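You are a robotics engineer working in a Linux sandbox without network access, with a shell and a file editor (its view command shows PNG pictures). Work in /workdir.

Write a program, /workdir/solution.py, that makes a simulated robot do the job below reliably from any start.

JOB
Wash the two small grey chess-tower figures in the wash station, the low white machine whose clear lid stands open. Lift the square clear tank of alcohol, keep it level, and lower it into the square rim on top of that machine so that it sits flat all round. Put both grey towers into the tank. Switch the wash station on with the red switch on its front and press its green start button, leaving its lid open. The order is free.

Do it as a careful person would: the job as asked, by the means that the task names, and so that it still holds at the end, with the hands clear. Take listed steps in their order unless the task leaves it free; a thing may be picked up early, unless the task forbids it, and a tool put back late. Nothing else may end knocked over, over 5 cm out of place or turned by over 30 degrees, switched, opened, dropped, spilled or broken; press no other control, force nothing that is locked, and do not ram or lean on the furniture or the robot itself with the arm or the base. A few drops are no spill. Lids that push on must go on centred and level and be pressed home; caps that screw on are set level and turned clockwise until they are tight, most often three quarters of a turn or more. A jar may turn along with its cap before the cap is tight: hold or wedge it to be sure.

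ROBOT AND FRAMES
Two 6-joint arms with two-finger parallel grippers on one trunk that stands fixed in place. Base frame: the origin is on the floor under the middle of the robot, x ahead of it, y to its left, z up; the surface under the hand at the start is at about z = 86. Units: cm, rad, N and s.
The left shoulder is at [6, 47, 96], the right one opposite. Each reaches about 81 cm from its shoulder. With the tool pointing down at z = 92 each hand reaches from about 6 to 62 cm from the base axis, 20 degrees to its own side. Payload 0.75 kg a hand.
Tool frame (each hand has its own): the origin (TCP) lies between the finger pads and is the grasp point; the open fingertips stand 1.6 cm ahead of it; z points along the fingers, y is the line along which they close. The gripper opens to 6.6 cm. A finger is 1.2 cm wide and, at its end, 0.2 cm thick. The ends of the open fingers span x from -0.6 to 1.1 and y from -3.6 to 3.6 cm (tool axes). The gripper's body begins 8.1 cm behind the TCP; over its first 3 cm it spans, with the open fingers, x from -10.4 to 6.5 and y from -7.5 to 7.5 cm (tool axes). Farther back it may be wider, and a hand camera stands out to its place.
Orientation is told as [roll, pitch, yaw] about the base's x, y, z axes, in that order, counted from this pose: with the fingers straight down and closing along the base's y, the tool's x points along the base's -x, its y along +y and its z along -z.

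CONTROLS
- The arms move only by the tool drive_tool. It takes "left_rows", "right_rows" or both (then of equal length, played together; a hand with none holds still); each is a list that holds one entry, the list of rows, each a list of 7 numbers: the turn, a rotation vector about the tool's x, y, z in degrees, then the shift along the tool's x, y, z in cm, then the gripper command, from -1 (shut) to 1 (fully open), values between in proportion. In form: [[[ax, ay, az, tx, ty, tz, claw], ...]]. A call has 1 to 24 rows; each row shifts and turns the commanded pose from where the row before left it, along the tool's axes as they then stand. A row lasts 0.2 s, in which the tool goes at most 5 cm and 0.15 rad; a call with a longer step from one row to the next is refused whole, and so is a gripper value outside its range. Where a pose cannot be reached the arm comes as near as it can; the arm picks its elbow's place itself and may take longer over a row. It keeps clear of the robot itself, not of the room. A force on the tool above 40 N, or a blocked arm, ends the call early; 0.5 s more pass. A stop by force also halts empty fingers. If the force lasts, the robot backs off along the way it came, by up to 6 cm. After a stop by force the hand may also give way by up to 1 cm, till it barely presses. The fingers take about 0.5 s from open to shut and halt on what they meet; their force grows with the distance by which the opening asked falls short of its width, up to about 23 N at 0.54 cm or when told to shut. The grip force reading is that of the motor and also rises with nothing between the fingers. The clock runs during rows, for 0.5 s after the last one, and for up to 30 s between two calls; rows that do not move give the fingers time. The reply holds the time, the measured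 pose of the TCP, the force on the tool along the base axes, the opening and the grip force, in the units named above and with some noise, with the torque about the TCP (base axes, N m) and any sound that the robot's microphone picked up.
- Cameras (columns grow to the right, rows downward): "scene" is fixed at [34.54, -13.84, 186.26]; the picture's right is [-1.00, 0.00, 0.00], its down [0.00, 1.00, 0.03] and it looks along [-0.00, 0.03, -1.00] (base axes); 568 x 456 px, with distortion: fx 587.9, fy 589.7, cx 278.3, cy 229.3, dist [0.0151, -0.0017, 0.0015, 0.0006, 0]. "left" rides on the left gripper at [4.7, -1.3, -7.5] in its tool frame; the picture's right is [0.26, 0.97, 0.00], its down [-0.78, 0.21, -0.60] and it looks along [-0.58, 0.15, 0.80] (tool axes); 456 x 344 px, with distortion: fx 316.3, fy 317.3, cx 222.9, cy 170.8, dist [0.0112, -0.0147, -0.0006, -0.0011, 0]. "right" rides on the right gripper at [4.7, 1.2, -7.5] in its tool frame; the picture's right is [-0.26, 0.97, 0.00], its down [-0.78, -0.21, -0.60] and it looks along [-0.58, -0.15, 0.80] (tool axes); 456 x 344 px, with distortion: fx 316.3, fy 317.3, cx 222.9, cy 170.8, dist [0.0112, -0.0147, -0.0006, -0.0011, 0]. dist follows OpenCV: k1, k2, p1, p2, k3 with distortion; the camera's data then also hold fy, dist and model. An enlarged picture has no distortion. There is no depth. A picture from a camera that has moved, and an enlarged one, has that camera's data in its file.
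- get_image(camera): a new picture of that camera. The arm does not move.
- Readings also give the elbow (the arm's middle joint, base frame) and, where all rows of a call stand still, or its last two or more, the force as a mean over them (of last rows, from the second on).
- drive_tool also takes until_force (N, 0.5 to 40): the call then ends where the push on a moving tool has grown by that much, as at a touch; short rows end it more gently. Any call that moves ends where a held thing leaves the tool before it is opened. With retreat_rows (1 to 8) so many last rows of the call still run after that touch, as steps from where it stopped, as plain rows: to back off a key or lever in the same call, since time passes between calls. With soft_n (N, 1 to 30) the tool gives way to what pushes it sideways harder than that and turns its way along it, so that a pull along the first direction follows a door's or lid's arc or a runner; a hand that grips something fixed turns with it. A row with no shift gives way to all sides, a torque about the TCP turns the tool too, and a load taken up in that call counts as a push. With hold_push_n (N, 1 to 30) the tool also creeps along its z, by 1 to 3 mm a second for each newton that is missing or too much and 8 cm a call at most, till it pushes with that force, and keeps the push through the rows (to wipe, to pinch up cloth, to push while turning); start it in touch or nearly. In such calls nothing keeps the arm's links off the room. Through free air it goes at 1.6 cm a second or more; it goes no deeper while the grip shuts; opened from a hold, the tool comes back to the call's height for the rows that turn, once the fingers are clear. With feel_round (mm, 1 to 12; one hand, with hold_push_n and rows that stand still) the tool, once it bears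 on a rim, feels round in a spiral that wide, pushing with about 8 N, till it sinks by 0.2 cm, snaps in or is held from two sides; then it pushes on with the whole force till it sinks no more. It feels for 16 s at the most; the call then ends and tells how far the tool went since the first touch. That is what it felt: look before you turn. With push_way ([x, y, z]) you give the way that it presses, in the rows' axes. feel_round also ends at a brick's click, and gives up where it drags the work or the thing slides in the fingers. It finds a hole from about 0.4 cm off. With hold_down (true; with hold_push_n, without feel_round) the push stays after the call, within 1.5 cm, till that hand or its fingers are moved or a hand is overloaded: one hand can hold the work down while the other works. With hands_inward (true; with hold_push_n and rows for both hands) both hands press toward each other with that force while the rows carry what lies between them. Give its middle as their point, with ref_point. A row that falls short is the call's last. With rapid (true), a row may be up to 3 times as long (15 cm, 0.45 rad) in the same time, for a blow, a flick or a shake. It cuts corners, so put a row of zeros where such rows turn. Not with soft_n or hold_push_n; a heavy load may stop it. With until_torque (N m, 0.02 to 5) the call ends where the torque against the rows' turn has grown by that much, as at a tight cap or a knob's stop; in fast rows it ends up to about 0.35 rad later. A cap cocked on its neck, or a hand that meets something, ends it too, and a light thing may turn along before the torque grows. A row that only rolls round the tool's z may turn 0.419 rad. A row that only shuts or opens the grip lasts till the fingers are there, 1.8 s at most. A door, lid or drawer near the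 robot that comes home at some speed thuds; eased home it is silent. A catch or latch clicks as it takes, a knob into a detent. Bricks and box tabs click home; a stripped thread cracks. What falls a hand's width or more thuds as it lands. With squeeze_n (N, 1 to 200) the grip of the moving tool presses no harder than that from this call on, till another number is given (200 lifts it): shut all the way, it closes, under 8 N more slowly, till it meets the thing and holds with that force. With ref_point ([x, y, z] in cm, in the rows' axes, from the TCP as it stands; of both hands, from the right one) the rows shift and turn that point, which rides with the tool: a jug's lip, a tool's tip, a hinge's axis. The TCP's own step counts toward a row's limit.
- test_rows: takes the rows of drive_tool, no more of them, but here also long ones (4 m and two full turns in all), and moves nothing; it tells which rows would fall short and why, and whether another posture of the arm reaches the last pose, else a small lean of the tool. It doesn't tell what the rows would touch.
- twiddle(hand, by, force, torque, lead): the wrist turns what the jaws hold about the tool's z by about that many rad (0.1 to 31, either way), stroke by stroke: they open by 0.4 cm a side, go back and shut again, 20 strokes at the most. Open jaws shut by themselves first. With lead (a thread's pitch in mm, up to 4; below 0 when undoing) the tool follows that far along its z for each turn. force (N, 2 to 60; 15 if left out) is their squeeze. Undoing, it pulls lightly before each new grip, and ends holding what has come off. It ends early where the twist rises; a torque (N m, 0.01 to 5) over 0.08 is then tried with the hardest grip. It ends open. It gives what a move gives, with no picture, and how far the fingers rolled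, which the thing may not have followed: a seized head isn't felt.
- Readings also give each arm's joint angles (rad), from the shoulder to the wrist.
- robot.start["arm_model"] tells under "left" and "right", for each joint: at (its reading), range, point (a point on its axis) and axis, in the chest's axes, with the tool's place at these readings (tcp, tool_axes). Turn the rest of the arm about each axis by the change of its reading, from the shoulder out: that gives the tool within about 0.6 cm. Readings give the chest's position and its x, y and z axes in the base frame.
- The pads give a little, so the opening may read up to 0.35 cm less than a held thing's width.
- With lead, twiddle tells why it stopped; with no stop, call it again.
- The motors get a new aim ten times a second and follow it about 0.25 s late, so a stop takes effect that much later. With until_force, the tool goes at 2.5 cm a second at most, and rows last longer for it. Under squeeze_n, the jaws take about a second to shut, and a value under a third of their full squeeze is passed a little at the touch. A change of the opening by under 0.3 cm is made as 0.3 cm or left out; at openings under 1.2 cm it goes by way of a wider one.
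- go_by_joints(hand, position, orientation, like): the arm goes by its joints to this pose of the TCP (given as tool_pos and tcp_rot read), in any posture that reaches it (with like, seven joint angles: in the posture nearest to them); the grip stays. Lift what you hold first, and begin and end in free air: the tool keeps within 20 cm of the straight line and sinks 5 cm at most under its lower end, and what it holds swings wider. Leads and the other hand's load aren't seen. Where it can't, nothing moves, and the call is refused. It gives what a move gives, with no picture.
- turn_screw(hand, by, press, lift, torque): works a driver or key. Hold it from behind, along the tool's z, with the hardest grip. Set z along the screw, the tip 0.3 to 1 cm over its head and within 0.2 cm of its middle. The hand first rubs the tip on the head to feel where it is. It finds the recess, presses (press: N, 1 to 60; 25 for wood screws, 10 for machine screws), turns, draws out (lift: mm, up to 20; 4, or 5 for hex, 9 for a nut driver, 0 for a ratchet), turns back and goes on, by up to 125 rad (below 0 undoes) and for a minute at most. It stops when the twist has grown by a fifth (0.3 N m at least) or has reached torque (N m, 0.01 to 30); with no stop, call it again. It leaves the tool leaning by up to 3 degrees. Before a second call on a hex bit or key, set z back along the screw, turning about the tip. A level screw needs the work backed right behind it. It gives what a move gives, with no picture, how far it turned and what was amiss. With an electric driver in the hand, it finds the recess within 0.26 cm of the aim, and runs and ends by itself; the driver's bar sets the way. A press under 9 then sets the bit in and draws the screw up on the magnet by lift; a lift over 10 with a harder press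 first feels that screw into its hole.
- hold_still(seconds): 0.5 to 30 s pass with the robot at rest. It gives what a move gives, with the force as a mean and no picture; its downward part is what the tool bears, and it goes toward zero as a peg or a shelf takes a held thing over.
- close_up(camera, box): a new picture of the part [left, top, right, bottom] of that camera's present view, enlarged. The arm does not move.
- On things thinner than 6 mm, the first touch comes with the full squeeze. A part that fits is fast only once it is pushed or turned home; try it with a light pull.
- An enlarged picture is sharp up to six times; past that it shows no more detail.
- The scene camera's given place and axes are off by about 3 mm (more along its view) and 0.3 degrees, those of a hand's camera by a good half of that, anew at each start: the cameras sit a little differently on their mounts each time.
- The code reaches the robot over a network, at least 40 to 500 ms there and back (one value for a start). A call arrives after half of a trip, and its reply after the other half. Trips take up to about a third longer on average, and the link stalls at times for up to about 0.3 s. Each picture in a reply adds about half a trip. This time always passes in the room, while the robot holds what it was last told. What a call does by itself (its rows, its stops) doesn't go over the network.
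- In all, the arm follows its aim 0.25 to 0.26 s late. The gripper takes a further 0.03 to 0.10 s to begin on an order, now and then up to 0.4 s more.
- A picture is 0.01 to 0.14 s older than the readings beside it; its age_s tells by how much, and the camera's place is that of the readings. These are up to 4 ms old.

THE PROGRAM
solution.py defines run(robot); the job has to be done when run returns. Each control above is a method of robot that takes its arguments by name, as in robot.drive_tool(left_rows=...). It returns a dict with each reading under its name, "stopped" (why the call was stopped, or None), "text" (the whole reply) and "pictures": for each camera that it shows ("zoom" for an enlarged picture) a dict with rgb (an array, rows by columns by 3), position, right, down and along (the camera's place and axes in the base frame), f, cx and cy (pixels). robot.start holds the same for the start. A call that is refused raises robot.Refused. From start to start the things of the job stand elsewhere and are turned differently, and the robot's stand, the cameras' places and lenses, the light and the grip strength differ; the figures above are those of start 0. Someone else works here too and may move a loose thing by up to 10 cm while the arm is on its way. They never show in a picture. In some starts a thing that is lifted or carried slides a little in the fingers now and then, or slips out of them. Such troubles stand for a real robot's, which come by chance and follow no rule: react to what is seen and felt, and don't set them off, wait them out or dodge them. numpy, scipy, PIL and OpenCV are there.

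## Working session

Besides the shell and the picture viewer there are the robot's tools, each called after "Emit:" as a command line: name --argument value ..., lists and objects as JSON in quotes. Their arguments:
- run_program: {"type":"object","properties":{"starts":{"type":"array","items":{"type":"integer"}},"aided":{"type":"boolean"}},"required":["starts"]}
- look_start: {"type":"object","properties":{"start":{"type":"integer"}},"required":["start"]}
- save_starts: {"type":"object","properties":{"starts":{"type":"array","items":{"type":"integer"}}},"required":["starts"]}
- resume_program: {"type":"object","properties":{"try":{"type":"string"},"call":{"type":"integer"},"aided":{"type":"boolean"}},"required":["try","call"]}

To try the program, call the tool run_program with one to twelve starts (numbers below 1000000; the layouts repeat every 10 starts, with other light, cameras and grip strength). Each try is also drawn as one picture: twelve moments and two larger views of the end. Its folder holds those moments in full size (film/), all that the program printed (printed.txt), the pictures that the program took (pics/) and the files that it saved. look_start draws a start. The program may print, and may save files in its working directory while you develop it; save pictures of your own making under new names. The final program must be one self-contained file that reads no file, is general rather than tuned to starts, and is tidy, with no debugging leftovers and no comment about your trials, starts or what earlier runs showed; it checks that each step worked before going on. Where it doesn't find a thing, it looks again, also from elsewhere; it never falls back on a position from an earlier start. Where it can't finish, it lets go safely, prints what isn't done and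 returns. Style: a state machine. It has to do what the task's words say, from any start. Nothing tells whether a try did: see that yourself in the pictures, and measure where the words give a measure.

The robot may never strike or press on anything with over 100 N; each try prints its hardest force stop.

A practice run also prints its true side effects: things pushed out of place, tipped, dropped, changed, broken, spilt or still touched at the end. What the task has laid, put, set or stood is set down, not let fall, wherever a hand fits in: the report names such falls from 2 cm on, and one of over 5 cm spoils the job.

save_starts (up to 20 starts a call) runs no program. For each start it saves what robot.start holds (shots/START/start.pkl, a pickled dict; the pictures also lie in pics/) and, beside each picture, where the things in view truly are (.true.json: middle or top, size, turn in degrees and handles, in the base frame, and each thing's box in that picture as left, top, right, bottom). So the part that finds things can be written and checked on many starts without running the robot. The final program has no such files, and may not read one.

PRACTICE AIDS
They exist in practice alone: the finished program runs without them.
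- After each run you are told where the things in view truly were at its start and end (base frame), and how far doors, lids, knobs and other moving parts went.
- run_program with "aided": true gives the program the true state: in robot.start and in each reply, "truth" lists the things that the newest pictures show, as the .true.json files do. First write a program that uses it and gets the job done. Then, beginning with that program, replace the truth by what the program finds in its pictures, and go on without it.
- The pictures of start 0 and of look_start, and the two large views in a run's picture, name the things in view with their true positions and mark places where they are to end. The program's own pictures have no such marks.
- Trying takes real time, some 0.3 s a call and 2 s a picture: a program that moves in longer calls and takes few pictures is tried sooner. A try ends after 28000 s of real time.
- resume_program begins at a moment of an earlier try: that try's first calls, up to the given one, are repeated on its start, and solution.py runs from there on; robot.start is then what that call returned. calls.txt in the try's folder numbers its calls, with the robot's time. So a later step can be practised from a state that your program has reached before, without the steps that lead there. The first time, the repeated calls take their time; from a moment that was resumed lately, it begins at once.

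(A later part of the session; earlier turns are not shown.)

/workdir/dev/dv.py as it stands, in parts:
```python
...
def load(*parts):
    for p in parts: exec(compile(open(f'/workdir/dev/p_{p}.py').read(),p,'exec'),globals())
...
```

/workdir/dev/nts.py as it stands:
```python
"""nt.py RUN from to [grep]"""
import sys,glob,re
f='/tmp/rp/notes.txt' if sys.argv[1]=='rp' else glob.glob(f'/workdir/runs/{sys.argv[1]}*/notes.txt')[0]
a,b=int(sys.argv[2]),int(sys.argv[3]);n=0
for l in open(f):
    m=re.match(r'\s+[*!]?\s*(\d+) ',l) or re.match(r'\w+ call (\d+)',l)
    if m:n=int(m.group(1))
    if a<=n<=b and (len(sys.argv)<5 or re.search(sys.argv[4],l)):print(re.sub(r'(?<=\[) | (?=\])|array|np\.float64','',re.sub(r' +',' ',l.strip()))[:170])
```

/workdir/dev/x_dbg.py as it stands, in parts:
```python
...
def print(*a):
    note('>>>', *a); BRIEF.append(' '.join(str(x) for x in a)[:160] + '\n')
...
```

Emit:
run_program --starts '[2,4,5,7,8,9]' --aided true

```text
start 2: the program ran to its end; ended at 395 s after 164 calls; force stops 0; side effects: none; picture: runs/018_start2/film.png
truly, at the start (base frame, cm): wash tank middle [47.0, -29.0, 91.0], turned -180.0 degrees; wash station tank seat top [51.0, -8.0, 92.0], turned -90.0 degrees; sticky tower figure middle [35.9, -6.7, 88.6], turned 8.0 degrees; washed tower figure middle [37.0, 14.6, 88.6], turned 71.0 degrees; wash station power switch middle [39.4, 0.4, 89.1], slid to 0.0 (shut 0.0, open 1.4); wash station start button middle [39.8, -15.9, 89.1], slid to -0.0 (shut 0.0, open 0.3); uv chamber power switch middle [38.6, 38.9, 89.1], slid to 0.0 (shut 0.0, open 1.4); uv chamber lid middle [49.8, 30.0, 101.7], turned to -0.0 degrees (shut 0.0, open 92.0); resin printer power switch middle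 [39.1, -42.1, 89.1], slid to 0.0 (shut 0.0, open 1.4); wash station middle [51.0, -8.0, 89.6], turned -90.0 degrees; uv chamber middle [50.0, 30.0, 96.0], turned -90.0 degrees; uv chamber start button middle [39.1, 21.6, 89.1], slid to -0.0 (shut 0.0, open 0.3); resin printer lid middle [50.9, -50.5, 108.3], turned to -0.0 degrees (shut 0.0, open 92.0); model car body middle [36.0, 75.0, 88.0], turned -90.0 degrees; model car body middle [47.0, 75.0, 88.0], turned -90.0 degrees
truly, at the end (base frame, cm): wash tank middle [50.8, -8.1, 97.0], turned -90.0 degrees; sticky tower figure middle [51.0, -10.4, 97.2], turned 88.0 degrees; washed tower figure middle [48.0, -6.2, 97.2], turned 122.0 degrees; wash station power switch middle [39.4, -1.0, 89.1], slid to 1.4 (shut 0.0, open 1.4); wash station start button middle [39.8, -15.9, 89.1], slid to -0.0 (shut 0.0, open 0.3); resin printer power switch middle [39.1, -42.1, 89.1], slid to 0.0 (shut 0.0, open 1.4); uv chamber lid middle [49.8, 30.0, 101.7], turned to -0.0 degrees (shut 0.0, open 92.0); uv chamber start button middle [39.1, 21.6, 89.1], slid to -0.0 (shut 0.0, open 0.3); resin printer lid middle [50.9, -50.5, 108.3], turned to -0.0 degrees (shut 0.0, open 92.0); uv chamber middle [50.0, 30.0, 96.0], turned -90.0 degrees; resin printer middle [51.0, -55.0, 101.0], turned -90.0 degrees; resin printer print button middle [39.6, -67.4, 89.1], slid to -0.0 (shut 0.0, open 0.3)
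truly, parts that move: wash station power switch slides from 0 (shut) to 14 (open) mm: 0 at the start, 0 to 14 on the way, 14 at the end; wash station start button slides from 0 (shut) to 3 (open) mm: -0 at the start, -0 to 2.9 on the way, -0 at the end; uv chamber power switch slides from 0 (shut) to 14 (open) mm: 0 at the start, 0 to 0 on the way, 0 at the end; uv chamber lid turns from 0 (shut) to 92 (open) degrees: -0 at the start, -0 to -0 on the way, -0 at the end; resin printer power switch slides from 0 (shut) to 14 (open) mm: 0 at the start, 0 to 0 on the way, 0 at the end; uv chamber start button slides from 0 (shut) to 3 (open) mm: -0 at the start, -0 to -0 on the way, -0 at the end; resin printer lid turns from 0 (shut) to 92 (open) degrees: -0 at the start, -0 to -0 on the way, -0 at the end; resin printer print button slides from 0 (shut) to 3 (open) mm: -0 at the start, -0 to -0 on the way, -0 at the end
fetch_tower: the tower is not where it was
The job is done.
t 395.1 calls 164 pics 64 cpu 106

start 4: the program ran to its end; ended at 257 s after 127 calls; force stops 0; side effects: none; picture: runs/018_start4/film.png
truly, at the start (base frame, cm): wash tank middle [47.0, -29.0, 91.0], turned 180.0 degrees; wash station tank seat top [51.0, -8.0, 92.0], turned -90.0 degrees; sticky tower figure middle [31.9, -3.3, 88.6], turned -113.0 degrees; washed tower figure middle [51.8, 8.5, 88.6], turned 52.0 degrees; wash station power switch middle [39.4, 0.4, 89.1], slid to 0.0 (shut 0.0, open 1.4); wash station start button middle [39.8, -15.9, 89.1], slid to -0.0 (shut 0.0, open 0.3); uv chamber start button middle [39.1, 21.6, 89.1], slid to -0.0 (shut 0.0, open 0.3); uv chamber lid middle [49.9, 30.0, 101.7], turned to -0.0 degrees (shut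 0.0, open 92.0); wash station middle [51.0, -8.0, 89.6], turned -90.0 degrees; resin printer power switch middle [39.1, -42.1, 89.1], slid to 0.0 (shut 0.0, open 1.4); resin printer lid middle [50.9, -50.5, 108.3], turned to -0.0 degrees (shut 0.0, open 92.0); uv chamber middle [50.0, 30.0, 96.0], turned -90.0 degrees; wash station lid middle [68.8, -8.0, 102.9], turned to 92.0 degrees (shut 0.0, open 92.0); uv chamber power switch middle [38.7, 38.9, 89.1], slid to 0.0 (shut 0.0, open 1.4)
truly, at the end (base frame, cm): wash tank middle [50.8, -8.2, 97.0], turned -90.0 degrees; sticky tower figure middle [50.5, -10.7, 97.2], turned -135.0 degrees; washed tower figure middle [50.7, -5.7, 97.2], turned 20.0 degrees; wash station power switch middle [39.4, -1.0, 89.1], slid to 1.4 (shut 0.0, open 1.4); wash station start button middle [39.8, -15.9, 89.1], slid to -0.0 (shut 0.0, open 0.3); uv chamber power switch middle [38.7, 38.9, 89.1], slid to 0.0 (shut 0.0, open 1.4); resin printer power switch middle [39.1, -42.1, 89.1], slid to 0.0 (shut 0.0, open 1.4); uv chamber lid middle [49.9, 30.0, 101.7], turned to -0.0 degrees (shut 0.0, open 92.0); uv chamber start button middle [39.1, 21.6, 89.1], slid to -0.0 (shut 0.0, open 0.3); resin printer lid middle [50.9, -50.5, 108.3], turned to -0.0 degrees (shut 0.0, open 92.0); uv chamber middle [50.0, 30.0, 96.0], turned -90.0 degrees; resin printer middle [51.0, -55.0, 101.0], turned -90.0 degrees
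truly, parts that move: wash station power switch slides from 0 (shut) to 14 (open) mm: 0 at the start, 0 to 14 on the way, 14 at the end; wash station start button slides from 0 (shut) to 3 (open) mm: -0 at the start, -0 to 1.8 on the way, -0 at the end; uv chamber start button slides from 0 (shut) to 3 (open) mm: -0 at the start, -0 to -0 on the way, -0 at the end; uv chamber lid turns from 0 (shut) to 92 (open) degrees: -0 at the start, -0 to -0 on the way, -0 at the end; resin printer power switch slides from 0 (shut) to 14 (open) mm: 0 at the start, 0 to 0 on the way, 0 at the end; resin printer lid turns from 0 (shut) to 92 (open) degrees: -0 at the start, -0 to -0 on the way, -0 at the end; wash station lid turns from 0 (shut) to 92 (open) degrees: 92 at the start, 92 to 92 on the way, 92 at the end; uv chamber power switch slides from 0 (shut) to 14 (open) mm: 0 at the start, 0 to 0 on the way, 0 at the end
The job is done.
t 256.4 calls 127 pics 45 cpu 48

start 5: the program ran to its end; ended at 269 s after 157 calls; force stops 0; side effects: none; picture: runs/018_start5/film.png
truly, at the start (base frame, cm): wash tank middle [42.0, -29.0, 91.0], turned 180.0 degrees; wash station tank seat top [46.0, -8.0, 92.0], turned -90.0 degrees; sticky tower figure middle [32.1, 10.8, 88.6], turned 142.0 degrees; washed tower figure middle [50.3, 10.4, 88.6], turned -18.0 degrees; wash station power switch middle [34.4, 0.4, 89.1], slid to 0.0 (shut 0.0, open 1.4); wash station start button middle [34.8, -15.9, 89.1], slid to -0.0 (shut 0.0, open 0.3); uv chamber lid middle [44.9, 30.0, 101.7], turned to -0.0 degrees (shut 0.0, open 92.0); uv chamber power switch middle [33.7, 38.9, 89.1], slid to 0.0 (shut 0.0, open 1.4); wash station middle [46.0, -8.0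, 89.6], turned -90.0 degrees; uv chamber middle [45.0, 30.0, 96.0], turned -90.0 degrees; resin printer power switch middle [34.1, -42.1, 89.1], slid to 0.0 (shut 0.0, open 1.4); wash station lid middle [63.8, -8.0, 102.9], turned to 92.0 degrees (shut 0.0, open 92.0); uv chamber start button middle [34.1, 21.6, 89.1], slid to -0.0 (shut 0.0, open 0.3); resin printer lid middle [45.9, -50.5, 108.3], turned to -0.0 degrees (shut 0.0, open 92.0); model car body middle [31.0, 75.0, 88.0], turned -90.0 degrees; model car body middle [42.0, 75.0, 88.0], turned -90.0 degrees
truly, at the end (base frame, cm): wash tank middle [45.8, -8.2, 97.0], turned -90.0 degrees; sticky tower figure middle [46.0, -5.6, 97.2], turned 42.0 degrees; washed tower figure middle [46.0, -11.0, 97.2], turned -16.0 degrees; wash station power switch middle [34.4, -1.0, 89.1], slid to 1.4 (shut 0.0, open 1.4); wash station start button middle [34.8, -15.9, 89.1], slid to -0.0 (shut 0.0, open 0.3); resin printer power switch middle [34.1, -42.1, 89.1], slid to 0.0 (shut 0.0, open 1.4); uv chamber lid middle [44.9, 30.0, 101.7], turned to -0.0 degrees (shut 0.0, open 92.0); resin printer lid middle [45.9, -50.5, 108.3], turned to -0.0 degrees (shut 0.0, open 92.0); uv chamber start button middle [34.1, 21.6, 89.1], slid to -0.0 (shut 0.0, open 0.3); uv chamber middle [45.0, 30.0, 96.0], turned -90.0 degrees; resin printer middle [46.0, -55.0, 101.0], turned -90.0 degrees; wash station middle [46.0, -8.0, 89.6], turned -90.0 degrees
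truly, parts that move: wash station power switch slides from 0 (shut) to 14 (open) mm: 0 at the start, 0 to 14 on the way, 14 at the end; wash station start button slides from 0 (shut) to 3 (open) mm: -0 at the start, -0 to 3 on the way, -0 at the end; uv chamber lid turns from 0 (shut) to 92 (open) degrees: -0 at the start, -0 to -0 on the way, -0 at the end; uv chamber power switch slides from 0 (shut) to 14 (open) mm: 0 at the start, 0 to 0 on the way, 0 at the end; resin printer power switch slides from 0 (shut) to 14 (open) mm: 0 at the start, 0 to 0 on the way, 0 at the end; wash station lid turns from 0 (shut) to 92 (open) degrees: 92 at the start, 92 to 92 on the way, 92 at the end; uv chamber start button slides from 0 (shut) to 3 (open) mm: -0 at the start, -0 to -0 on the way, -0 at the end; resin printer lid turns from 0 (shut) to 92 (open) degrees: -0 at the start, -0 to -0 on the way, -0 at the end
The job is done.
t 269.0 calls 157 pics 51 cpu 53

start 7: the program ran to its end; ended at 240 s after 138 calls; force stops 0; side effects: none; picture: runs/018_start7/film.png
truly, at the start (base frame, cm): wash tank middle [47.0, -29.0, 91.0], turned -180.0 degrees; wash station tank seat top [51.0, -8.0, 92.0], turned -90.0 degrees; sticky tower figure middle [32.0, -4.5, 88.6], turned -164.0 degrees; washed tower figure middle [36.0, 14.8, 88.6], turned 7.0 degrees; wash station power switch middle [39.4, 0.4, 89.1], slid to 0.0 (shut 0.0, open 1.4); wash station start button middle [39.8, -15.9, 89.1], slid to -0.0 (shut 0.0, open 0.3); uv chamber start button middle [39.1, 21.6, 89.1], slid to -0.0 (shut 0.0, open 0.3); uv chamber lid middle [49.8, 30.0, 101.7], turned to -0.0 degrees (shut 0.0, open 92.0); resin printer power switch middle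 [39.1, -42.1, 89.1], slid to 0.0 (shut 0.0, open 1.4); wash station middle [51.0, -8.0, 89.6], turned -90.0 degrees; resin printer lid middle [50.9, -50.5, 108.3], turned to -0.0 degrees (shut 0.0, open 92.0); uv chamber middle [50.0, 30.0, 96.0], turned -90.0 degrees; uv chamber power switch middle [38.6, 38.9, 89.1], slid to 0.0 (shut 0.0, open 1.4); wash station lid middle [68.8, -8.0, 102.9], turned to 92.0 degrees (shut 0.0, open 92.0)
truly, at the end (base frame, cm): wash tank middle [50.8, -8.2, 97.0], turned -90.0 degrees; sticky tower figure middle [50.9, -6.0, 97.2], turned -137.0 degrees; washed tower figure middle [50.8, -10.6, 97.2], turned 0.0 degrees; wash station power switch middle [39.4, -1.0, 89.1], slid to 1.4 (shut 0.0, open 1.4); wash station start button middle [39.8, -15.9, 89.1], slid to -0.0 (shut 0.0, open 0.3); resin printer power switch middle [39.1, -42.1, 89.1], slid to 0.0 (shut 0.0, open 1.4); uv chamber lid middle [50.5, 29.8, 102.3], turned to 3.5 degrees (shut 0.0, open 92.0); uv chamber start button middle [39.4, 21.2, 89.1], slid to -0.0 (shut 0.0, open 0.3); resin printer lid middle [50.9, -50.5, 108.3], turned to -0.0 degrees (shut 0.0, open 92.0); uv chamber middle [50.1, 29.8, 96.0], turned -89.0 degrees; resin printer middle [51.0, -55.0, 101.0], turned -90.0 degrees
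truly, parts that move: wash station power switch slides from 0 (shut) to 14 (open) mm: 0 at the start, 0 to 14 on the way, 14 at the end; wash station start button slides from 0 (shut) to 3 (open) mm: -0 at the start, -0 to 3 on the way, -0 at the end; uv chamber start button slides from 0 (shut) to 3 (open) mm: -0 at the start, -0 to -0 on the way, -0 at the end; uv chamber lid turns from 0 (shut) to 92 (open) degrees: -0 at the start, -0 to 3.5 on the way, 3.5 at the end; resin printer power switch slides from 0 (shut) to 14 (open) mm: 0 at the start, 0 to 0 on the way, 0 at the end; resin printer lid turns from 0 (shut) to 92 (open) degrees: -0 at the start, -0 to -0 on the way, -0 at the end; uv chamber power switch slides from 0 (shut) to 14 (open) mm: 0 at the start, 0 to 0 on the way, 0 at the end; wash station lid turns from 0 (shut) to 92 (open) degrees: 92 at the start, 92 to 92 on the way, 92 at the end
The job is done.
t 240.2 calls 138 pics 47 cpu 51

start 8: the program ran to its end; ended at 293 s after 154 calls; force stops 0; side effects: none; picture: runs/018_start8/film.png
truly, at the start (base frame, cm): wash tank middle [42.0, -29.0, 91.0], turned -180.0 degrees; wash station tank seat top [46.0, -8.0, 92.0], turned -90.0 degrees; sticky tower figure middle [28.2, 15.0, 88.6], turned 74.0 degrees; washed tower figure middle [56.3, 11.5, 88.6], turned 119.0 degrees; wash station power switch middle [34.4, 0.4, 89.1], slid to 0.0 (shut 0.0, open 1.4); wash station start button middle [34.8, -15.9, 89.1], slid to -0.0 (shut 0.0, open 0.3); uv chamber lid middle [44.8, 30.0, 101.7], turned to -0.0 degrees (shut 0.0, open 92.0); uv chamber power switch middle [33.6, 38.9, 89.1], slid to 0.0 (shut 0.0, open 1.4); resin printer power switch middle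 [34.1, -42.1, 89.1], slid to 0.0 (shut 0.0, open 1.4); wash station middle [46.0, -8.0, 89.6], turned -90.0 degrees; resin printer lid middle [45.9, -50.5, 108.3], turned to -0.0 degrees (shut 0.0, open 92.0); uv chamber middle [45.0, 30.0, 96.0], turned -90.0 degrees; uv chamber start button middle [34.1, 21.6, 89.1], slid to -0.0 (shut 0.0, open 0.3); model car body middle [31.0, 75.0, 88.0], turned -90.0 degrees; wash station lid middle [63.8, -8.0, 102.9], turned to 92.0 degrees (shut 0.0, open 92.0); model car body middle [42.0, 75.0, 88.0], turned -90.0 degrees
truly, at the end (base frame, cm): wash tank middle [45.8, -8.2, 97.0], turned -90.0 degrees; sticky tower figure middle [45.8, -6.2, 97.2], turned -9.0 degrees; washed tower figure middle [45.5, -11.7, 97.2], turned 69.0 degrees; wash station power switch middle [34.4, -1.0, 89.1], slid to 1.4 (shut 0.0, open 1.4); wash station start button middle [34.8, -15.9, 89.1], slid to -0.0 (shut 0.0, open 0.3); resin printer power switch middle [34.1, -42.1, 89.1], slid to 0.0 (shut 0.0, open 1.4); uv chamber lid middle [44.8, 30.0, 101.7], turned to -0.0 degrees (shut 0.0, open 92.0); resin printer lid middle [45.9, -50.5, 108.3], turned to -0.0 degrees (shut 0.0, open 92.0); uv chamber start button middle [34.1, 21.6, 89.1], slid to -0.0 (shut 0.0, open 0.3); uv chamber middle [45.0, 30.0, 96.0], turned -90.0 degrees; resin printer middle [46.0, -55.0, 101.0], turned -90.0 degrees; wash station middle [46.0, -8.0, 89.6], turned -90.0 degrees
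truly, parts that move: wash station power switch slides from 0 (shut) to 14 (open) mm: 0 at the start, 0 to 14 on the way, 14 at the end; wash station start button slides from 0 (shut) to 3 (open) mm: -0 at the start, -0 to 2.3 on the way, -0 at the end; uv chamber lid turns from 0 (shut) to 92 (open) degrees: -0 at the start, -0 to -0 on the way, -0 at the end; uv chamber power switch slides from 0 (shut) to 14 (open) mm: 0 at the start, 0 to 0 on the way, 0 at the end; resin printer power switch slides from 0 (shut) to 14 (open) mm: 0 at the start, 0 to 0 on the way, 0 at the end; resin printer lid turns from 0 (shut) to 92 (open) degrees: -0 at the start, -0 to -0 on the way, -0 at the end; uv chamber start button slides from 0 (shut) to 3 (open) mm: -0 at the start, -0 to -0 on the way, -0 at the end; wash station lid turns from 0 (shut) to 92 (open) degrees: 92 at the start, 92 to 92 on the way, 92 at the end
The job is done.
t 293.1 calls 154 pics 51 cpu 62

start 9: the program ran to its end; ended at 301 s after 178 calls; force stops 0; side effects: none; picture: runs/018_start9/film.png
truly, at the start (base frame, cm): wash tank middle [47.0, -34.0, 91.0], turned 180.0 degrees; wash station tank seat top [51.0, -13.0, 92.0], turned -90.0 degrees; sticky tower figure middle [44.7, 10.4, 88.6], turned 75.0 degrees; washed tower figure middle [51.5, 2.5, 88.6], turned -69.0 degrees; wash station power switch middle [39.4, -4.6, 89.1], slid to 0.0 (shut 0.0, open 1.4); wash station start button middle [39.8, -20.9, 89.1], slid to -0.0 (shut 0.0, open 0.3); uv chamber power switch middle [38.7, 33.9, 89.1], slid to 0.0 (shut 0.0, open 1.4); uv chamber lid middle [49.9, 25.0, 101.7], turned to -0.0 degrees (shut 0.0, open 92.0); model car body middle [36.0,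 70.0, 88.0], turned -90.0 degrees; wash station middle [51.0, -13.0, 89.6], turned -90.0 degrees; resin printer power switch middle [39.1, -47.1, 89.1], slid to 0.0 (shut 0.0, open 1.4); uv chamber middle [50.0, 25.0, 96.0], turned -90.0 degrees; model car body middle [47.0, 70.0, 88.0], turned -90.0 degrees; resin printer lid middle [50.9, -55.5, 108.3], turned to -0.0 degrees (shut 0.0, open 92.0); uv chamber start button middle [39.1, 16.6, 89.1], slid to -0.0 (shut 0.0, open 0.3); wash station lid middle [68.8, -13.0, 102.9], turned to 92.0 degrees (shut 0.0, open 92.0)
truly, at the end (base frame, cm): wash tank middle [50.8, -13.2, 97.0], turned -90.0 degrees; sticky tower figure middle [51.0, -15.7, 97.2], turned 36.0 degrees; washed tower figure middle [50.8, -10.7, 97.2], turned -51.0 degrees; wash station power switch middle [39.4, -6.0, 89.1], slid to 1.4 (shut 0.0, open 1.4); wash station start button middle [39.8, -20.9, 89.1], slid to -0.0 (shut 0.0, open 0.3); uv chamber power switch middle [38.7, 33.9, 89.1], slid to 0.0 (shut 0.0, open 1.4); resin printer power switch middle [39.1, -47.1, 89.1], slid to 0.0 (shut 0.0, open 1.4); uv chamber lid middle [49.9, 25.0, 101.7], turned to -0.0 degrees (shut 0.0, open 92.0); uv chamber start button middle [39.1, 16.6, 89.1], slid to -0.0 (shut 0.0, open 0.3); resin printer lid middle [50.9, -55.5, 108.3], turned to -0.0 degrees (shut 0.0, open 92.0); uv chamber middle [50.0, 25.0, 96.0], turned -90.0 degrees
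truly, parts that move: wash station power switch slides from 0 (shut) to 14 (open) mm: 0 at the start, 0 to 14 on the way, 14 at the end; wash station start button slides from 0 (shut) to 3 (open) mm: -0 at the start, -0 to 3 on the way, -0 at the end; uv chamber power switch slides from 0 (shut) to 14 (open) mm: 0 at the start, 0 to 0 on the way, 0 at the end; uv chamber lid turns from 0 (shut) to 92 (open) degrees: -0 at the start, -0 to -0 on the way, -0 at the end; resin printer power switch slides from 0 (shut) to 14 (open) mm: 0 at the start, 0 to 0 on the way, 0 at the end; resin printer lid turns from 0 (shut) to 92 (open) degrees: -0 at the start, -0 to -0 on the way, -0 at the end; uv chamber start button slides from 0 (shut) to 3 (open) mm: -0 at the start, -0 to -0 on the way, -0 at the end; wash station lid turns from 0 (shut) to 92 (open) degrees: 92 at the start, 92 to 92 on the way, 92 at the end
fetch_tower: the tower is not where it was
The job is done.
t 300.7 calls 178 pics 57 cpu 65
```

```bash
cd /workdir/dev; python nts.py 018_start7 0 75 | grep -v "fit_station\|fit_tank\|in tank" | cut -c1-230
```

```text
* 0 wash tank ([47.0, -29.0, 91.0], 0, -180.0, None)
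* 0 sticky tower figure ([32.0, -4.5, 88.6], 0, 0, None)
* 0 washed tower figure ([36.0, 14.8, 88.6], 0, 0, None)
* 0 wash station ([51.0, -8.0, 89.6], 0, -90.0, None)
orient call 0 t 0.0
1 l travel at [19.84 36.14 112.33] lag [-0.2 0.1 0.3] F [3.4, -5.1, 7.9] gap 6.59 slack 22 clear 6.2
2 r travel at [20.02 -36.09 112.03] lag [0. -0.1 0.] F [4.3, 7.3, 10.7] gap 6.59 slack 22 clear 6.2
front -20.5 machines [(([-0.45, 37.5]), (20.4)), (([0.05, -42.25]), (30.4))]
spots [([35.36, 14.79]), ([58.37, -31.2]), ([30.86, -5.21]), ([62.37, -14.2])]
6 fit_tower 0.89/70 at [35.38 14.64 86.] moved [0.02 -0.15 0.] [-0. 0. -0.]
7 fit_tower 0.16/70 at [58.98 -30.72 86.] moved [0.61 0.48 -0.] [-0. 0. 0.]
8 fit_tower 0.99/70 at [31.37 -4.66 86.] moved [0.5 0.55 0.] [0. -0. 0.]
9 l travel at [31.04 11.24 106.46] lag [0.2 0.3 -0.3] F [-6.5, 10.3, -5.1] gap 6.59 slack 14 clear 6.1
drift left [-0.34 -0.22 -0.13] [0.8 -0.6 0.9]
11 l travel at [19.53 36.19 112.15] lag [-0.5 0.2 0.2] F [5.0, -6.8, 7.0] gap 6.59 slack 22 clear 6.1
12 r travel at [35.2 -18.62 106.] lag [-0.1 -0.2 -0.4] F [-10.5, -10.7, -7.1] gap 6.59 slack 13 clear 6.2
drift right [-0.62 -0.04 0.16] [0.7 0.7 0.9]
14 r travel at [19.91 -36. 112.28] lag [-0.1 -0. 0.3] F [6.7, 4.8, 8.2] gap 6.59 slack 22 clear 6.2
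survey_towers call 14 t 28.0
spots [([35.35, 14.79]), ([30.86, -5.21]), ([58.37, -31.2]), ([62.37, -14.2])]
17 fit_tower 0.89/70 at [35.38 14.64 86.] moved [0.02 -0.15 0.] [-0. 0. -0.]
18 fit_tower 0.99/70 at [31.37 -4.66 86.] moved [0.51 0.55 0.] [0. -0. 0.]
19 fit_tower 0.16/70 at [58.36 -30.56 86.] moved [-0.01 0.64 -0.] [-0. -0. 0.]
fetch_tower call 19 t 28.0
pick right mark -0.1 lean 10.0 bank 0.0 heading 60
20 r travel at [30.02 -7.21 95.44] lag [-0. -0.3 -0.2] F [-7.8, -16.0, -2.8] gap 6.59 slack 13 clear 3.4
20 r reach True at [30.02 -7.21 95.44] miss [0.03 0.27 0.18] lag [-0. -0.3 -0.2] F [-7.8, -16.0, -2.8] gap 6.59 slack 13 clear 3.4
21 fit_tower 0.76/70 at [31.51 -4.7 86.11] moved [0.14 -0.04 0.11] [0.5 0.5 -0.]
22 r reach True at [31.47 -4.68 90.37] miss [0.06 -0.05 0.24] lag [-0.1 -0.2 -0.4] F [-10.5, -15.1, -0.1] gap 5.4 slack 12 clear 0.7
23 r set_fingers at [31.56 -4.53 90.42] lag [-0. -0.1 -0.4] F [-8.9, -13.3, 0.5] gap 2.41 slack 12 clear -0.3
24 r push True at [31.53 -4.67 95.54] lag [-0. -0.2 -1.3] F [-1.9, -1.7, -10.1] gap 2.41 slack 10 clear 5.2
dunk_tower call 24 t 44.0
25 r travel at [48.63 -29.01 103.15] lag [-0.1 0.1 -0.2] F [-10.5, -4.1, -3.7] gap 2.41 slack 10 clear 3.1
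25 r reach True at [48.63 -29.01 103.15] miss [0.13 -0.07 0.2] lag [-0.1 0.1 -0.2] F [-10.5, -4.1, -3.7] gap 2.41 slack 10 clear 3.1
* 26 sticky tower figure ([49.1, -29.2, 101.4], 1, 0, None)
changed 0.0
26 r reach True at [48.63 -29.01 103.15] miss [0.13 -0.07 0.2] lag [-0.1 0.1 -0.2] F [-10.5, -4.1, -3.7] gap 2.41 slack 10 clear 3.1
27 r reach True at [48.79 -29.09 93.24] miss [-0.02 0.01 0.11] lag [-0.1 0.1 -0.3] F [4.2, 1.1, 6.9] gap 2.41 slack 14 clear 2.2
28 r set_fingers at [48.81 -29.09 93.23] lag [-0.1 0.1 -0.3] F [-4.7, -2.3, -3.2] gap 3.82 slack 14 clear 1.8
29 r push True at [48.85 -29.11 102.49] lag [-0.1 0. -1.1] F [-1.4, 0.4, -9.3] gap 3.82 slack 9 clear 3.2
survey_towers call 29 t 55.7
30 r travel at [20.14 -36.03 112.08] lag [0.1 -0. 0.1] F [8.4, 3.5, 8.3] gap 6.59 slack 22 clear 6.2
* 31 wash tank ([47.0, -29.0, 91.0], 0, 180.0, None)
* 31 sticky tower figure ([49.3, -29.1, 91.2], 0, 0, None)
spots [([35.37, 14.8]), ([58.36, -31.21]), ([62.36, -14.21])]
33 fit_tower 0.91/70 at [35.38 14.64 86.] moved [0.01 -0.16 0.] [-0. 0. -0.]
34 fit_tower 0.24/70 at [58.78 -30.37 86.] moved [0.42 0.84 0.] [0. -0. 0.]
fetch_tower call 34 t 60.9
pick right mark -133.0 lean 18.0 bank 0.0 heading 60
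pick left mark -0.6 lean 20.0 bank 0.0 heading -10
35 l travel at [31.95 15.3 95.4] lag [0. 0.1 0.3] F [0.7, -1.6, 5.6] gap 6.59 slack 20 clear 2.0
35 l reach True at [31.95 15.3 95.4] miss [0. -0.06 -0.31] lag [0. 0.1 0.3] F [0.7, -1.6, 5.6] gap 6.59 slack 20 clear 2.0
* 36 washed tower figure ([34.7, 19.7, 88.6], 0, 0, None)
36 fit_tower 0.89/61 at [34.28 18.55 86.05] moved [-1.09 3.91 0.05] [-0.2 1.1 -0.]
37 l reach True at [30.85 19.11 94.91] miss [0.07 0.06 0.22] lag [-0.1 -0. 0.1] F [7.3, -13.0, 0.1] gap 6.59 slack 24 clear 1.0
* 38 washed tower figure ([34.2, 21.5, 88.6], 0, 0, None)
38 fit_tower 0.86/70 at [33.53 21.23 86.08] moved [-0.83 2.66 0.03] [-0. 1.6 -0.]
39 l reach True at [30.34 21.93 95.11] miss [-0.15 -0.09 0.05] lag [0.1 0.1 0.] F [7.0, -12.0, 0.5] gap 6.59 slack 26 clear 1.5
40 fit_tower 0.69/70 at [33.54 21.24 86.07] moved [-0.08 0. -0.01] [0.3 0.4 -0.]
44 l reach True at [33.52 20.99 90.55] miss [0.04 0.23 0.02] lag [-0.5 -0.7 0.9] F [-6.8, -8.7, 7.4] gap 5.4 slack 26 clear -1.6
45 l set_fingers at [33.47 21.06 90.56] lag [-0.6 -0.7 0.9] F [-7.6, -8.8, 8.3] gap 2.45 slack 26 clear -1.6
46 l push True at [33.82 22.02 95.32] lag [-0.2 0.3 -0.4] F [0.5, -1.5, -9.4] gap 2.45 slack 23 clear -0.1
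relay_tower call 46 t 84.7
47 l travel at [32.89 4.12 94.42] lag [0. 0.3 -0.1] F [-8.8, 14.0, -1.8] gap 2.45 slack 13 clear 3.9
47 l reach True at [32.89 4.12 94.42] miss [-0.02 -0.33 0.08] lag [0. 0.3 -0.1] F [-8.8, 14.0, -1.8] gap 2.45 slack 13 clear 3.9
50 l reach True at [32.82 3.7 90.7] miss [0.05 0.1 -0.2] lag [0. -0.4 0.5] F [5.8, -13.9, 5.5] gap 2.45 slack 15 clear 0.2
51 l set_fingers at [32.79 3.68 90.7] lag [-0. -0.4 0.5] F [1.5, -3.9, 1.5] gap 5.36 slack 15 clear 0.1
52 l push True at [32.79 4.31 95.38] lag [-0. 0.2 -0.8] F [0.0, -1.2, -8.1] gap 5.36 slack 13 clear 5.6
survey_towers call 52 t 95.4
53 l travel at [19.77 36.13 112.25] lag [-0.2 0.1 0.3] F [5.2, -6.2, 5.7] gap 6.55 slack 22 clear 6.1
* 54 washed tower figure ([33.4, 3.7, 88.6], 0, 0, None)
spots [([32.86, 3.29]), ([58.38, -31.2]), ([62.37, -14.2])]
56 fit_tower 1.00/70 at [32.82 3.52 86.] moved [-0.05 0.23 0.] [0. 0. -0.]
57 fit_tower 0.21/70 at [58.78 -30.34 86.] moved [0.41 0.86 -0.] [0. -0. 0.]
fetch_tower call 57 t 99.3
pick right mark -0.3 lean 18.0 bank 0.0 heading 60
58 r travel at [31.1 0.37 94.59] lag [-0.1 -0.3 -0.6] F [-9.1, -17.8, -2.3] gap 6.59 slack 9 clear 3.2
59 r reach True at [30.94 0.7 94.85] miss [0.22 -0.05 0.36] lag [-0.3 -0.2 -1.] F [-2.2, -7.1, -9.0] gap 6.59 slack 9 clear 3.1
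60 fit_tower 0.79/70 at [32.89 3.56 86.09] moved [0.07 0.04 0.09] [0.4 0.4 0.]
62 r reach True at [33.02 3.62 90.68] miss [-0.11 -0.09 -0.09] lag [-0.1 -0.1 -0.3] F [-4.1, -4.7, 2.3] gap 5.4 slack 7 clear 0.8
63 r set_fingers at [33.01 3.52 90.63] lag [-0.2 -0.2 -0.4] F [-11.4, -18.7, 0.4] gap 2.47 slack 7 clear -0.4
64 r push True at [33.14 3.49 95.49] lag [0. -0.2 -1.5] F [-2.1, -3.2, -10.1] gap 2.47 slack 6 clear 3.9
dunk_tower call 64 t 116.9
65 r travel at [44.21 -29.12 102.86] lag [0.1 -0. -0.5] F [15.9, 10.2, 4.1] gap 2.49 slack 15 clear 3.1
66 r reach True at [44.18 -29.22 103.24] miss [-0.03 0.09 0.1] lag [0.1 -0.1 -0.6] F [15.9, 7.3, 4.2] gap 2.49 slack 15 clear 3.1
* 67 washed tower figure ([44.6, -29.3, 101.4], 1, 0, None)
changed 0.0
67 r reach True at [44.18 -29.22 103.24] miss [-0.03 0.09 0.1] lag [0.1 -0.1 -0.6] F [15.9, 7.3, 4.2] gap 2.49 slack 15 clear 3.1
69 r reach True at [44.16 -29.1 93.44] miss [-0.01 -0.03 -0.1] lag [0.1 0.1 -0.1] F [1.8, 2.4, 6.2] gap 2.49 slack 20 clear 1.3
70 r set_fingers at [44.12 -29.06 93.39] lag [0. 0.2 -0.1] F [-2.3, -0.3, -2.7] gap 3.78 slack 20 clear 1.3
71 r push True at [43.93 -29.29 102.99] lag [-0.1 -0.1 -0.5] F [-2.1, -0.1, -10.0] gap 3.78 slack 15 clear 3.0
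survey_towers call 71 t 131.8
72 r travel at [19.75 -36.18 112.36] lag [-0.3 -0.2 0.4] F [7.5, 5.0, 9.6] gap 6.57 slack 22 clear 6.2
* 73 wash tank ([47.0, -29.0, 91.0], 0, -180.0, None)
* 73 washed tower figure ([44.8, -29.3, 91.2], 0, 0, None)
spots [([58.36, -31.21]), ([62.37, -14.21])]
75 fit_tower 0.14/70 at [58.98 -30.87 86.] moved [0.62 0.34 -0.] [0. -0. -0.]
survey_tank call 75 t 135.9
```

```bash
cd /workdir/dev; for r in 018_start4 018_start8; do sed -n '/^press_start/,$p' ../runs/$r/notes.txt | cut -c1-200; done
```

```text
press_start call 113 t 234.3
    114 r travel  at [ 31.23 -17.21  94.56]  lag [ 0.1 -0.  -0.1] F [4.8, 14.5, -3.1] gap 6.6 slack 24 clear 6.6
    114 r reach True at [ 31.23 -17.21  94.56] miss [-0.06 -0.    0.1 ] lag [ 0.1 -0.  -0.1] F [4.8, 14.5, -3.1] gap 6.6 slack 24 clear 6.6
    115 fit_panel 0.89/75 at [50.85 -9.22 92.09] moved [0.32 0.06 0.1 ] [-0.1  0.5 -0.1]
    116 r set_fingers  at [ 31.24 -17.25  94.58]  lag [ 0.1 -0.  -0.1] F [3.5, 13.5, -1.8] gap 0.0 slack 24 clear 6.5
    118 r reach True at [ 36.86 -17.07  90.28] miss [-0.13 -0.06 -0.11] lag [ 0.2 -0.2  0.1] F [-5.9, -11.2, 1.0] gap 0.0 slack 23 clear -0.2
    119 r push True at [ 37.14 -17.04  90.29]  lag [ 0.1 -0.1  0.1] F [-7.2, -9.8, 2.7] gap 0.0 slack 23 clear -0.5
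    120 r push True at [ 37.56 -17.09  90.23]  lag [ 0.1 -0.2  0.1] F [-7.0, -9.0, 1.6] gap 0.0 slack 23 clear -0.6
    121 r push True at [ 37.95 -17.15  90.15]  lag [ 0.1 -0.2 -0. ] F [-8.4, -9.6, 2.2] gap 0.0 slack 23 clear -0.6
   ! 122 press_start 247.7 None ['heard: click']
    122 r push True at [ 38.24 -16.97  90.14]  lag [-0.  -0.1 -0. ] F [-8.3, -8.4, 1.5] gap 0.0 slack 22 clear -0.4
    123 r reach True at [ 36.96 -17.24  89.96] miss [-0.23  0.11  0.21] lag [ 0.2 -0.2 -0.2] F [8.3, 11.6, -6.5] gap 0.0 slack 23 clear -0.3
    124 r push True at [ 32.63 -17.26  95.44]  lag [ 0.3 -0.2 -0.2] F [1.8, 0.7, -9.1] gap 0.0 slack 23 clear 6.1
    125 r travel  at [27.41 -9.89 99.28]  lag [ 0.2 -0.3 -0.1] F [-2.1, -13.4, -1.9] gap 6.6 slack 19 clear 6.6
    126 fit_panel 1.00/150 at [50.56 -9.27 92.11] moved [0.03 0.01 0.11] [ 0.2 -0.5  0.4]
    drift right [-0.57 -1.05  0.57] [0.1 1.8 0.9]
    slid 1.3000000000000078
    text CLOSE LID
finish call 126 t 252.3
    127 r travel  at [ 20.06 -36.23 112.27]  lag [ 0.1 -0.2  0.3] F [5.2, 6.7, 6.7] gap 6.6 slack 22 clear 6.4
>>> The job is done.
press_start call 140 t 271.9
    141 r travel  at [ 26.78 -15.44  94.66]  lag [0.1 0.  0. ] F [2.2, 14.6, -1.5] gap 6.6 slack 26 clear 6.4
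    141 r reach True at [ 26.78 -15.44  94.66] miss [-0.15 -0.    0.  ] lag [0.1 0.  0. ] F [2.2, 14.6, -1.5] gap 6.6 slack 26 clear 6.4
    142 fit_panel 1.00/80 at [46.28 -7.53 92.12] moved [ 0.3  -0.03  0.12] [ 0.1 -0.3 -0.2]
    143 r set_fingers  at [ 26.8  -15.54  94.61]  lag [ 0.2 -0.1 -0. ] F [3.1, 13.8, -2.1] gap 0.0 slack 26 clear 6.4
    145 r reach True at [ 32.22 -15.41  89.99] miss [-0.05  0.02 -0.  ] lag [ 0.1 -0.3 -0. ] F [-5.1, -11.8, 1.4] gap 0.0 slack 26 clear -0.1
    146 r push True at [ 32.61 -15.32  89.95]  lag [ 0.1 -0.2 -0.1] F [-5.7, -11.7, 1.1] gap 0.0 slack 25 clear -0.5
    147 r push True at [ 32.98 -15.39  89.99]  lag [ 0.1 -0.3 -0. ] F [-7.1, -11.2, 2.5] gap 0.0 slack 25 clear -0.8
    148 r push True at [ 33.36 -15.35  89.92]  lag [ 0.1 -0.2 -0.1] F [-7.0, -11.5, 2.9] gap 0.0 slack 25 clear -0.7
   ! 149 press_start 284.6 None ['heard: click']
    149 r push True at [ 33.63 -15.24  89.97]  lag [-0.1 -0.1 -0.1] F [-9.1, -12.2, 1.9] gap 0.0 slack 25 clear -0.4
    150 r reach True at [ 32.48 -15.36  89.81] miss [-0.3  -0.04  0.18] lag [ 0.2 -0.1 -0.2] F [7.3, 12.8, -6.0] gap 0.0 slack 25 clear -0.4
    151 r push True at [ 27.88 -15.35  95.12]  lag [ 0.2 -0.1 -0.3] F [1.2, -0.2, -8.7] gap 0.0 slack 25 clear 6.0
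    152 r travel  at [22.9  -8.07 99.2 ]  lag [ 0.2 -0.3 -0.2] F [-0.5, -13.9, -3.2] gap 6.6 slack 20 clear 6.4
    153 fit_panel 1.00/150 at [45.99 -7.46 92.07] moved [0.01 0.04 0.08] [ 0.3 -0.3  0.4]
    drift right [-0.26  0.76  0.28] [-1.5  0.9  2.5]
    slid 1.3000000000000078
    text CLOSE LID
finish call 153 t 288.9
    154 r travel  at [ 20.03 -36.08 112.24]  lag [ 0.  -0.1  0.2] F [5.6, 6.9, 7.8] gap 6.6 slack 22 clear 6.4
>>> The job is done.
```

```bash
cd /workdir/dev; cat > h1.py <<'E'
import pickle,sys,numpy as np,glob
np.set_printoptions(precision=1,suppress=True)
for run in sys.argv[1:]:
    L=pickle.load(open(f'/workdir/runs/{run}/log.pkl','rb'))['LOG']
    pos={}
    for i,e in enumerate(L):
        for t in e['r'].get('truth',[]):
            if 'tower' in t['name'] or t['name']=='wash tank':
                c=np.array(t['centre'])
                if t['name'] in pos and e['tag'] in('fetch_tower','survey_towers','grip_tank','dunk_tower','survey_tank') and abs(c[2]-pos[t['name']][2])<.3 and np.linalg.norm(c-pos[t['name']])>.5:
                    print(run,e['n'],e['tag'],t['name'],pos[t['name']],'->',c,'t',e['r'].get('t'))
                    for p in L[max(i-3,0):i+1]:
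                        l=p['last'];print('     ',p['n'],p['call'],p['r'].get('t'),'rows',len((p['kw'].get('left_rows') or p['kw'].get('right_rows') or [[]])[0]),'dist',np.array([np.linalg.norm(np.array(l[s+'_tool_pos'])-pos[t['name']]) for s in('left','right')]))
                pos[t['name']]=c
E
python h1.py 018_start7 018_start2 018_start9 017_start0 016_start3
```

```text
018_start7 35 fetch_tower washed tower figure [36.  14.8 88.6] -> [35.2 17.8 88.6] t 73.2
      32 close_up None rows 0 dist [36. 58.]
      33 close_up None rows 0 dist [36. 58.]
      34 close_up None rows 0 dist [36. 58.]
      35 drive_tool 73.2 rows 20 dist [ 7.8 58.1]
018_start7 36 fetch_tower washed tower figure [35.2 17.8 88.6] -> [34.7 19.7 88.6] t None
      33 close_up None rows 0 dist [33.9 60.4]
      34 close_up None rows 0 dist [33.9 60.4]
      35 drive_tool 73.2 rows 20 dist [ 7.8 60.5]
      36 get_image None rows 0 dist [ 7.8 60.5]
018_start7 37 fetch_tower washed tower figure [34.7 19.7 88.6] -> [34.2 21.5 88.6] t 75.1
      34 close_up None rows 0 dist [32.6 62. ]
      35 drive_tool 73.2 rows 20 dist [ 8.4 62.1]
      36 get_image None rows 0 dist [ 8.4 62.1]
      37 drive_tool 75.1 rows 5 dist [ 7.3 62.1]
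018_start2 24 fetch_tower sticky tower figure [35.9 -6.7 88.6] -> [ 36.9 -12.7  88.6] t 67.3
      21 close_up None rows 0 dist [51.6 40.7]
      22 close_up None rows 0 dist [51.6 40.7]
      23 close_up None rows 0 dist [51.6 40.7]
      24 drive_tool 67.3 rows 16 dist [51.7  7. ]
018_start2 25 fetch_tower sticky tower figure [ 36.9 -12.7  88.6] -> [ 37.2 -14.   88.6] t None
      22 close_up None rows 0 dist [56.9 37. ]
      23 close_up None rows 0 dist [56.9 37. ]
      24 drive_tool 67.3 rows 16 dist [57.1  8.8]
      25 get_image None rows 0 dist [57.1  8.8]
018_start2 93 dunk_tower wash tank [ 47.  -28.6  91. ] -> [ 47.  -27.4  91. ] t 236.3
      90 drive_tool 232.1 rows 2 dist [73.8  3.9]
      91 drive_tool 233.3 rows 1 dist [73.9  3.9]
      92 drive_tool 234.5 rows 1 dist [73.9  4. ]
      93 drive_tool 236.3 rows 3 dist [73.9  4. ]
018_start2 93 dunk_tower sticky tower figure [ 44.5 -28.5  91.2] -> [ 44.4 -27.2  91.2] t 236.3
      90 drive_tool 232.1 rows 2 dist [72.8  5.6]
      91 drive_tool 233.3 rows 1 dist [72.8  5.6]
      92 drive_tool 234.5 rows 1 dist [72.8  5.7]
      93 drive_tool 236.3 rows 3 dist [72.8  5.7]
018_start2 93 dunk_tower washed tower figure [ 49.1 -25.8  91.3] -> [ 49.2 -24.7  91.2] t 236.3
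      90 drive_tool 232.1 rows 2 dist [72.1  2.2]
      91 drive_tool 233.3 rows 1 dist [72.1  2. ]
      92 drive_tool 234.5 rows 1 dist [72.1  1.9]
      93 drive_tool 236.3 rows 3 dist [72.1  1.6]
018_start9 43 fetch_tower washed tower figure [33.4  0.8 88.6] -> [34.7 -2.3 88.6] t 82.3
      40 close_up None rows 0 dist [45.  45.9]
      41 close_up None rows 0 dist [45.  45.9]
      42 close_up None rows 0 dist [45.  45.9]
      43 drive_tool 82.3 rows 16 dist [45.1  6.6]
018_start9 44 fetch_tower washed tower figure [34.7 -2.3 88.6] -> [36.9 -7.5 88.6] t 83.1
      41 close_up None rows 0 dist [47.9 43.9]
      42 close_up None rows 0 dist [47.9 43.9]
      43 drive_tool 82.3 rows 16 dist [48.   6.4]
      44 drive_tool 83.1 rows 1 dist [48.  7.]
018_start9 104 dunk_tower sticky tower figure [ 44.3 -34.1  91.7] -> [ 44.7 -34.2  91.4] t 187.2
      101 drive_tool 182.6 rows 1 dist [77.8 11.4]
      102 get_image None rows 0 dist [77.8 11.4]
      103 drive_tool 186.4 rows 15 dist [77.8  2. ]
      104 drive_tool 187.2 rows 1 dist [77.8  1.7]
017_start0 57 fetch_tower sticky tower figure [32.7 16.  88.6] -> [35.3 10.2 88.6] t 128.6
      54 close_up None rows 0 dist [33.6 58.4]
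      55 close_up None rows 0 dist [33.6 58.4]
      56 close_up None rows 0 dist [33.6 58.4]
      57 drive_tool 128.6 rows 12 dist [ 7.4 58.4]
017_start0 58 fetch_tower sticky tower figure [35.3 10.2 88.6] -> [36.5  7.6 88.6] t None
      55 close_up None rows 0 dist [38.3 54. ]
      56 close_up None rows 0 dist [38.3 54. ]
      57 drive_tool 128.6 rows 12 dist [10.7 54.1]
      58 get_image None rows 0 dist [10.7 54.1]
016_start3 18 fetch_tower sticky tower figure [30.2  4.6 88.6] -> [29.8 -3.7 88.6] t 32.3
      15 close_up None rows 0 dist [41.1 48.1]
      16 close_up None rows 0 dist [41.1 48.1]
      17 close_up None rows 0 dist [41.1 48.1]
      18 drive_tool 32.3 rows 24 dist [41.1  6.7]
016_start3 19 fetch_tower sticky tower figure [29.8 -3.7 88.6] -> [29.8 -4.9 88.6] t 33.3
      16 close_up None rows 0 dist [47.7 41.2]
      17 close_up None rows 0 dist [47.7 41.2]
      18 drive_tool 32.3 rows 24 dist [47.8  9.8]
      19 drive_tool 33.3 rows 1 dist [47.8 10.3]
```

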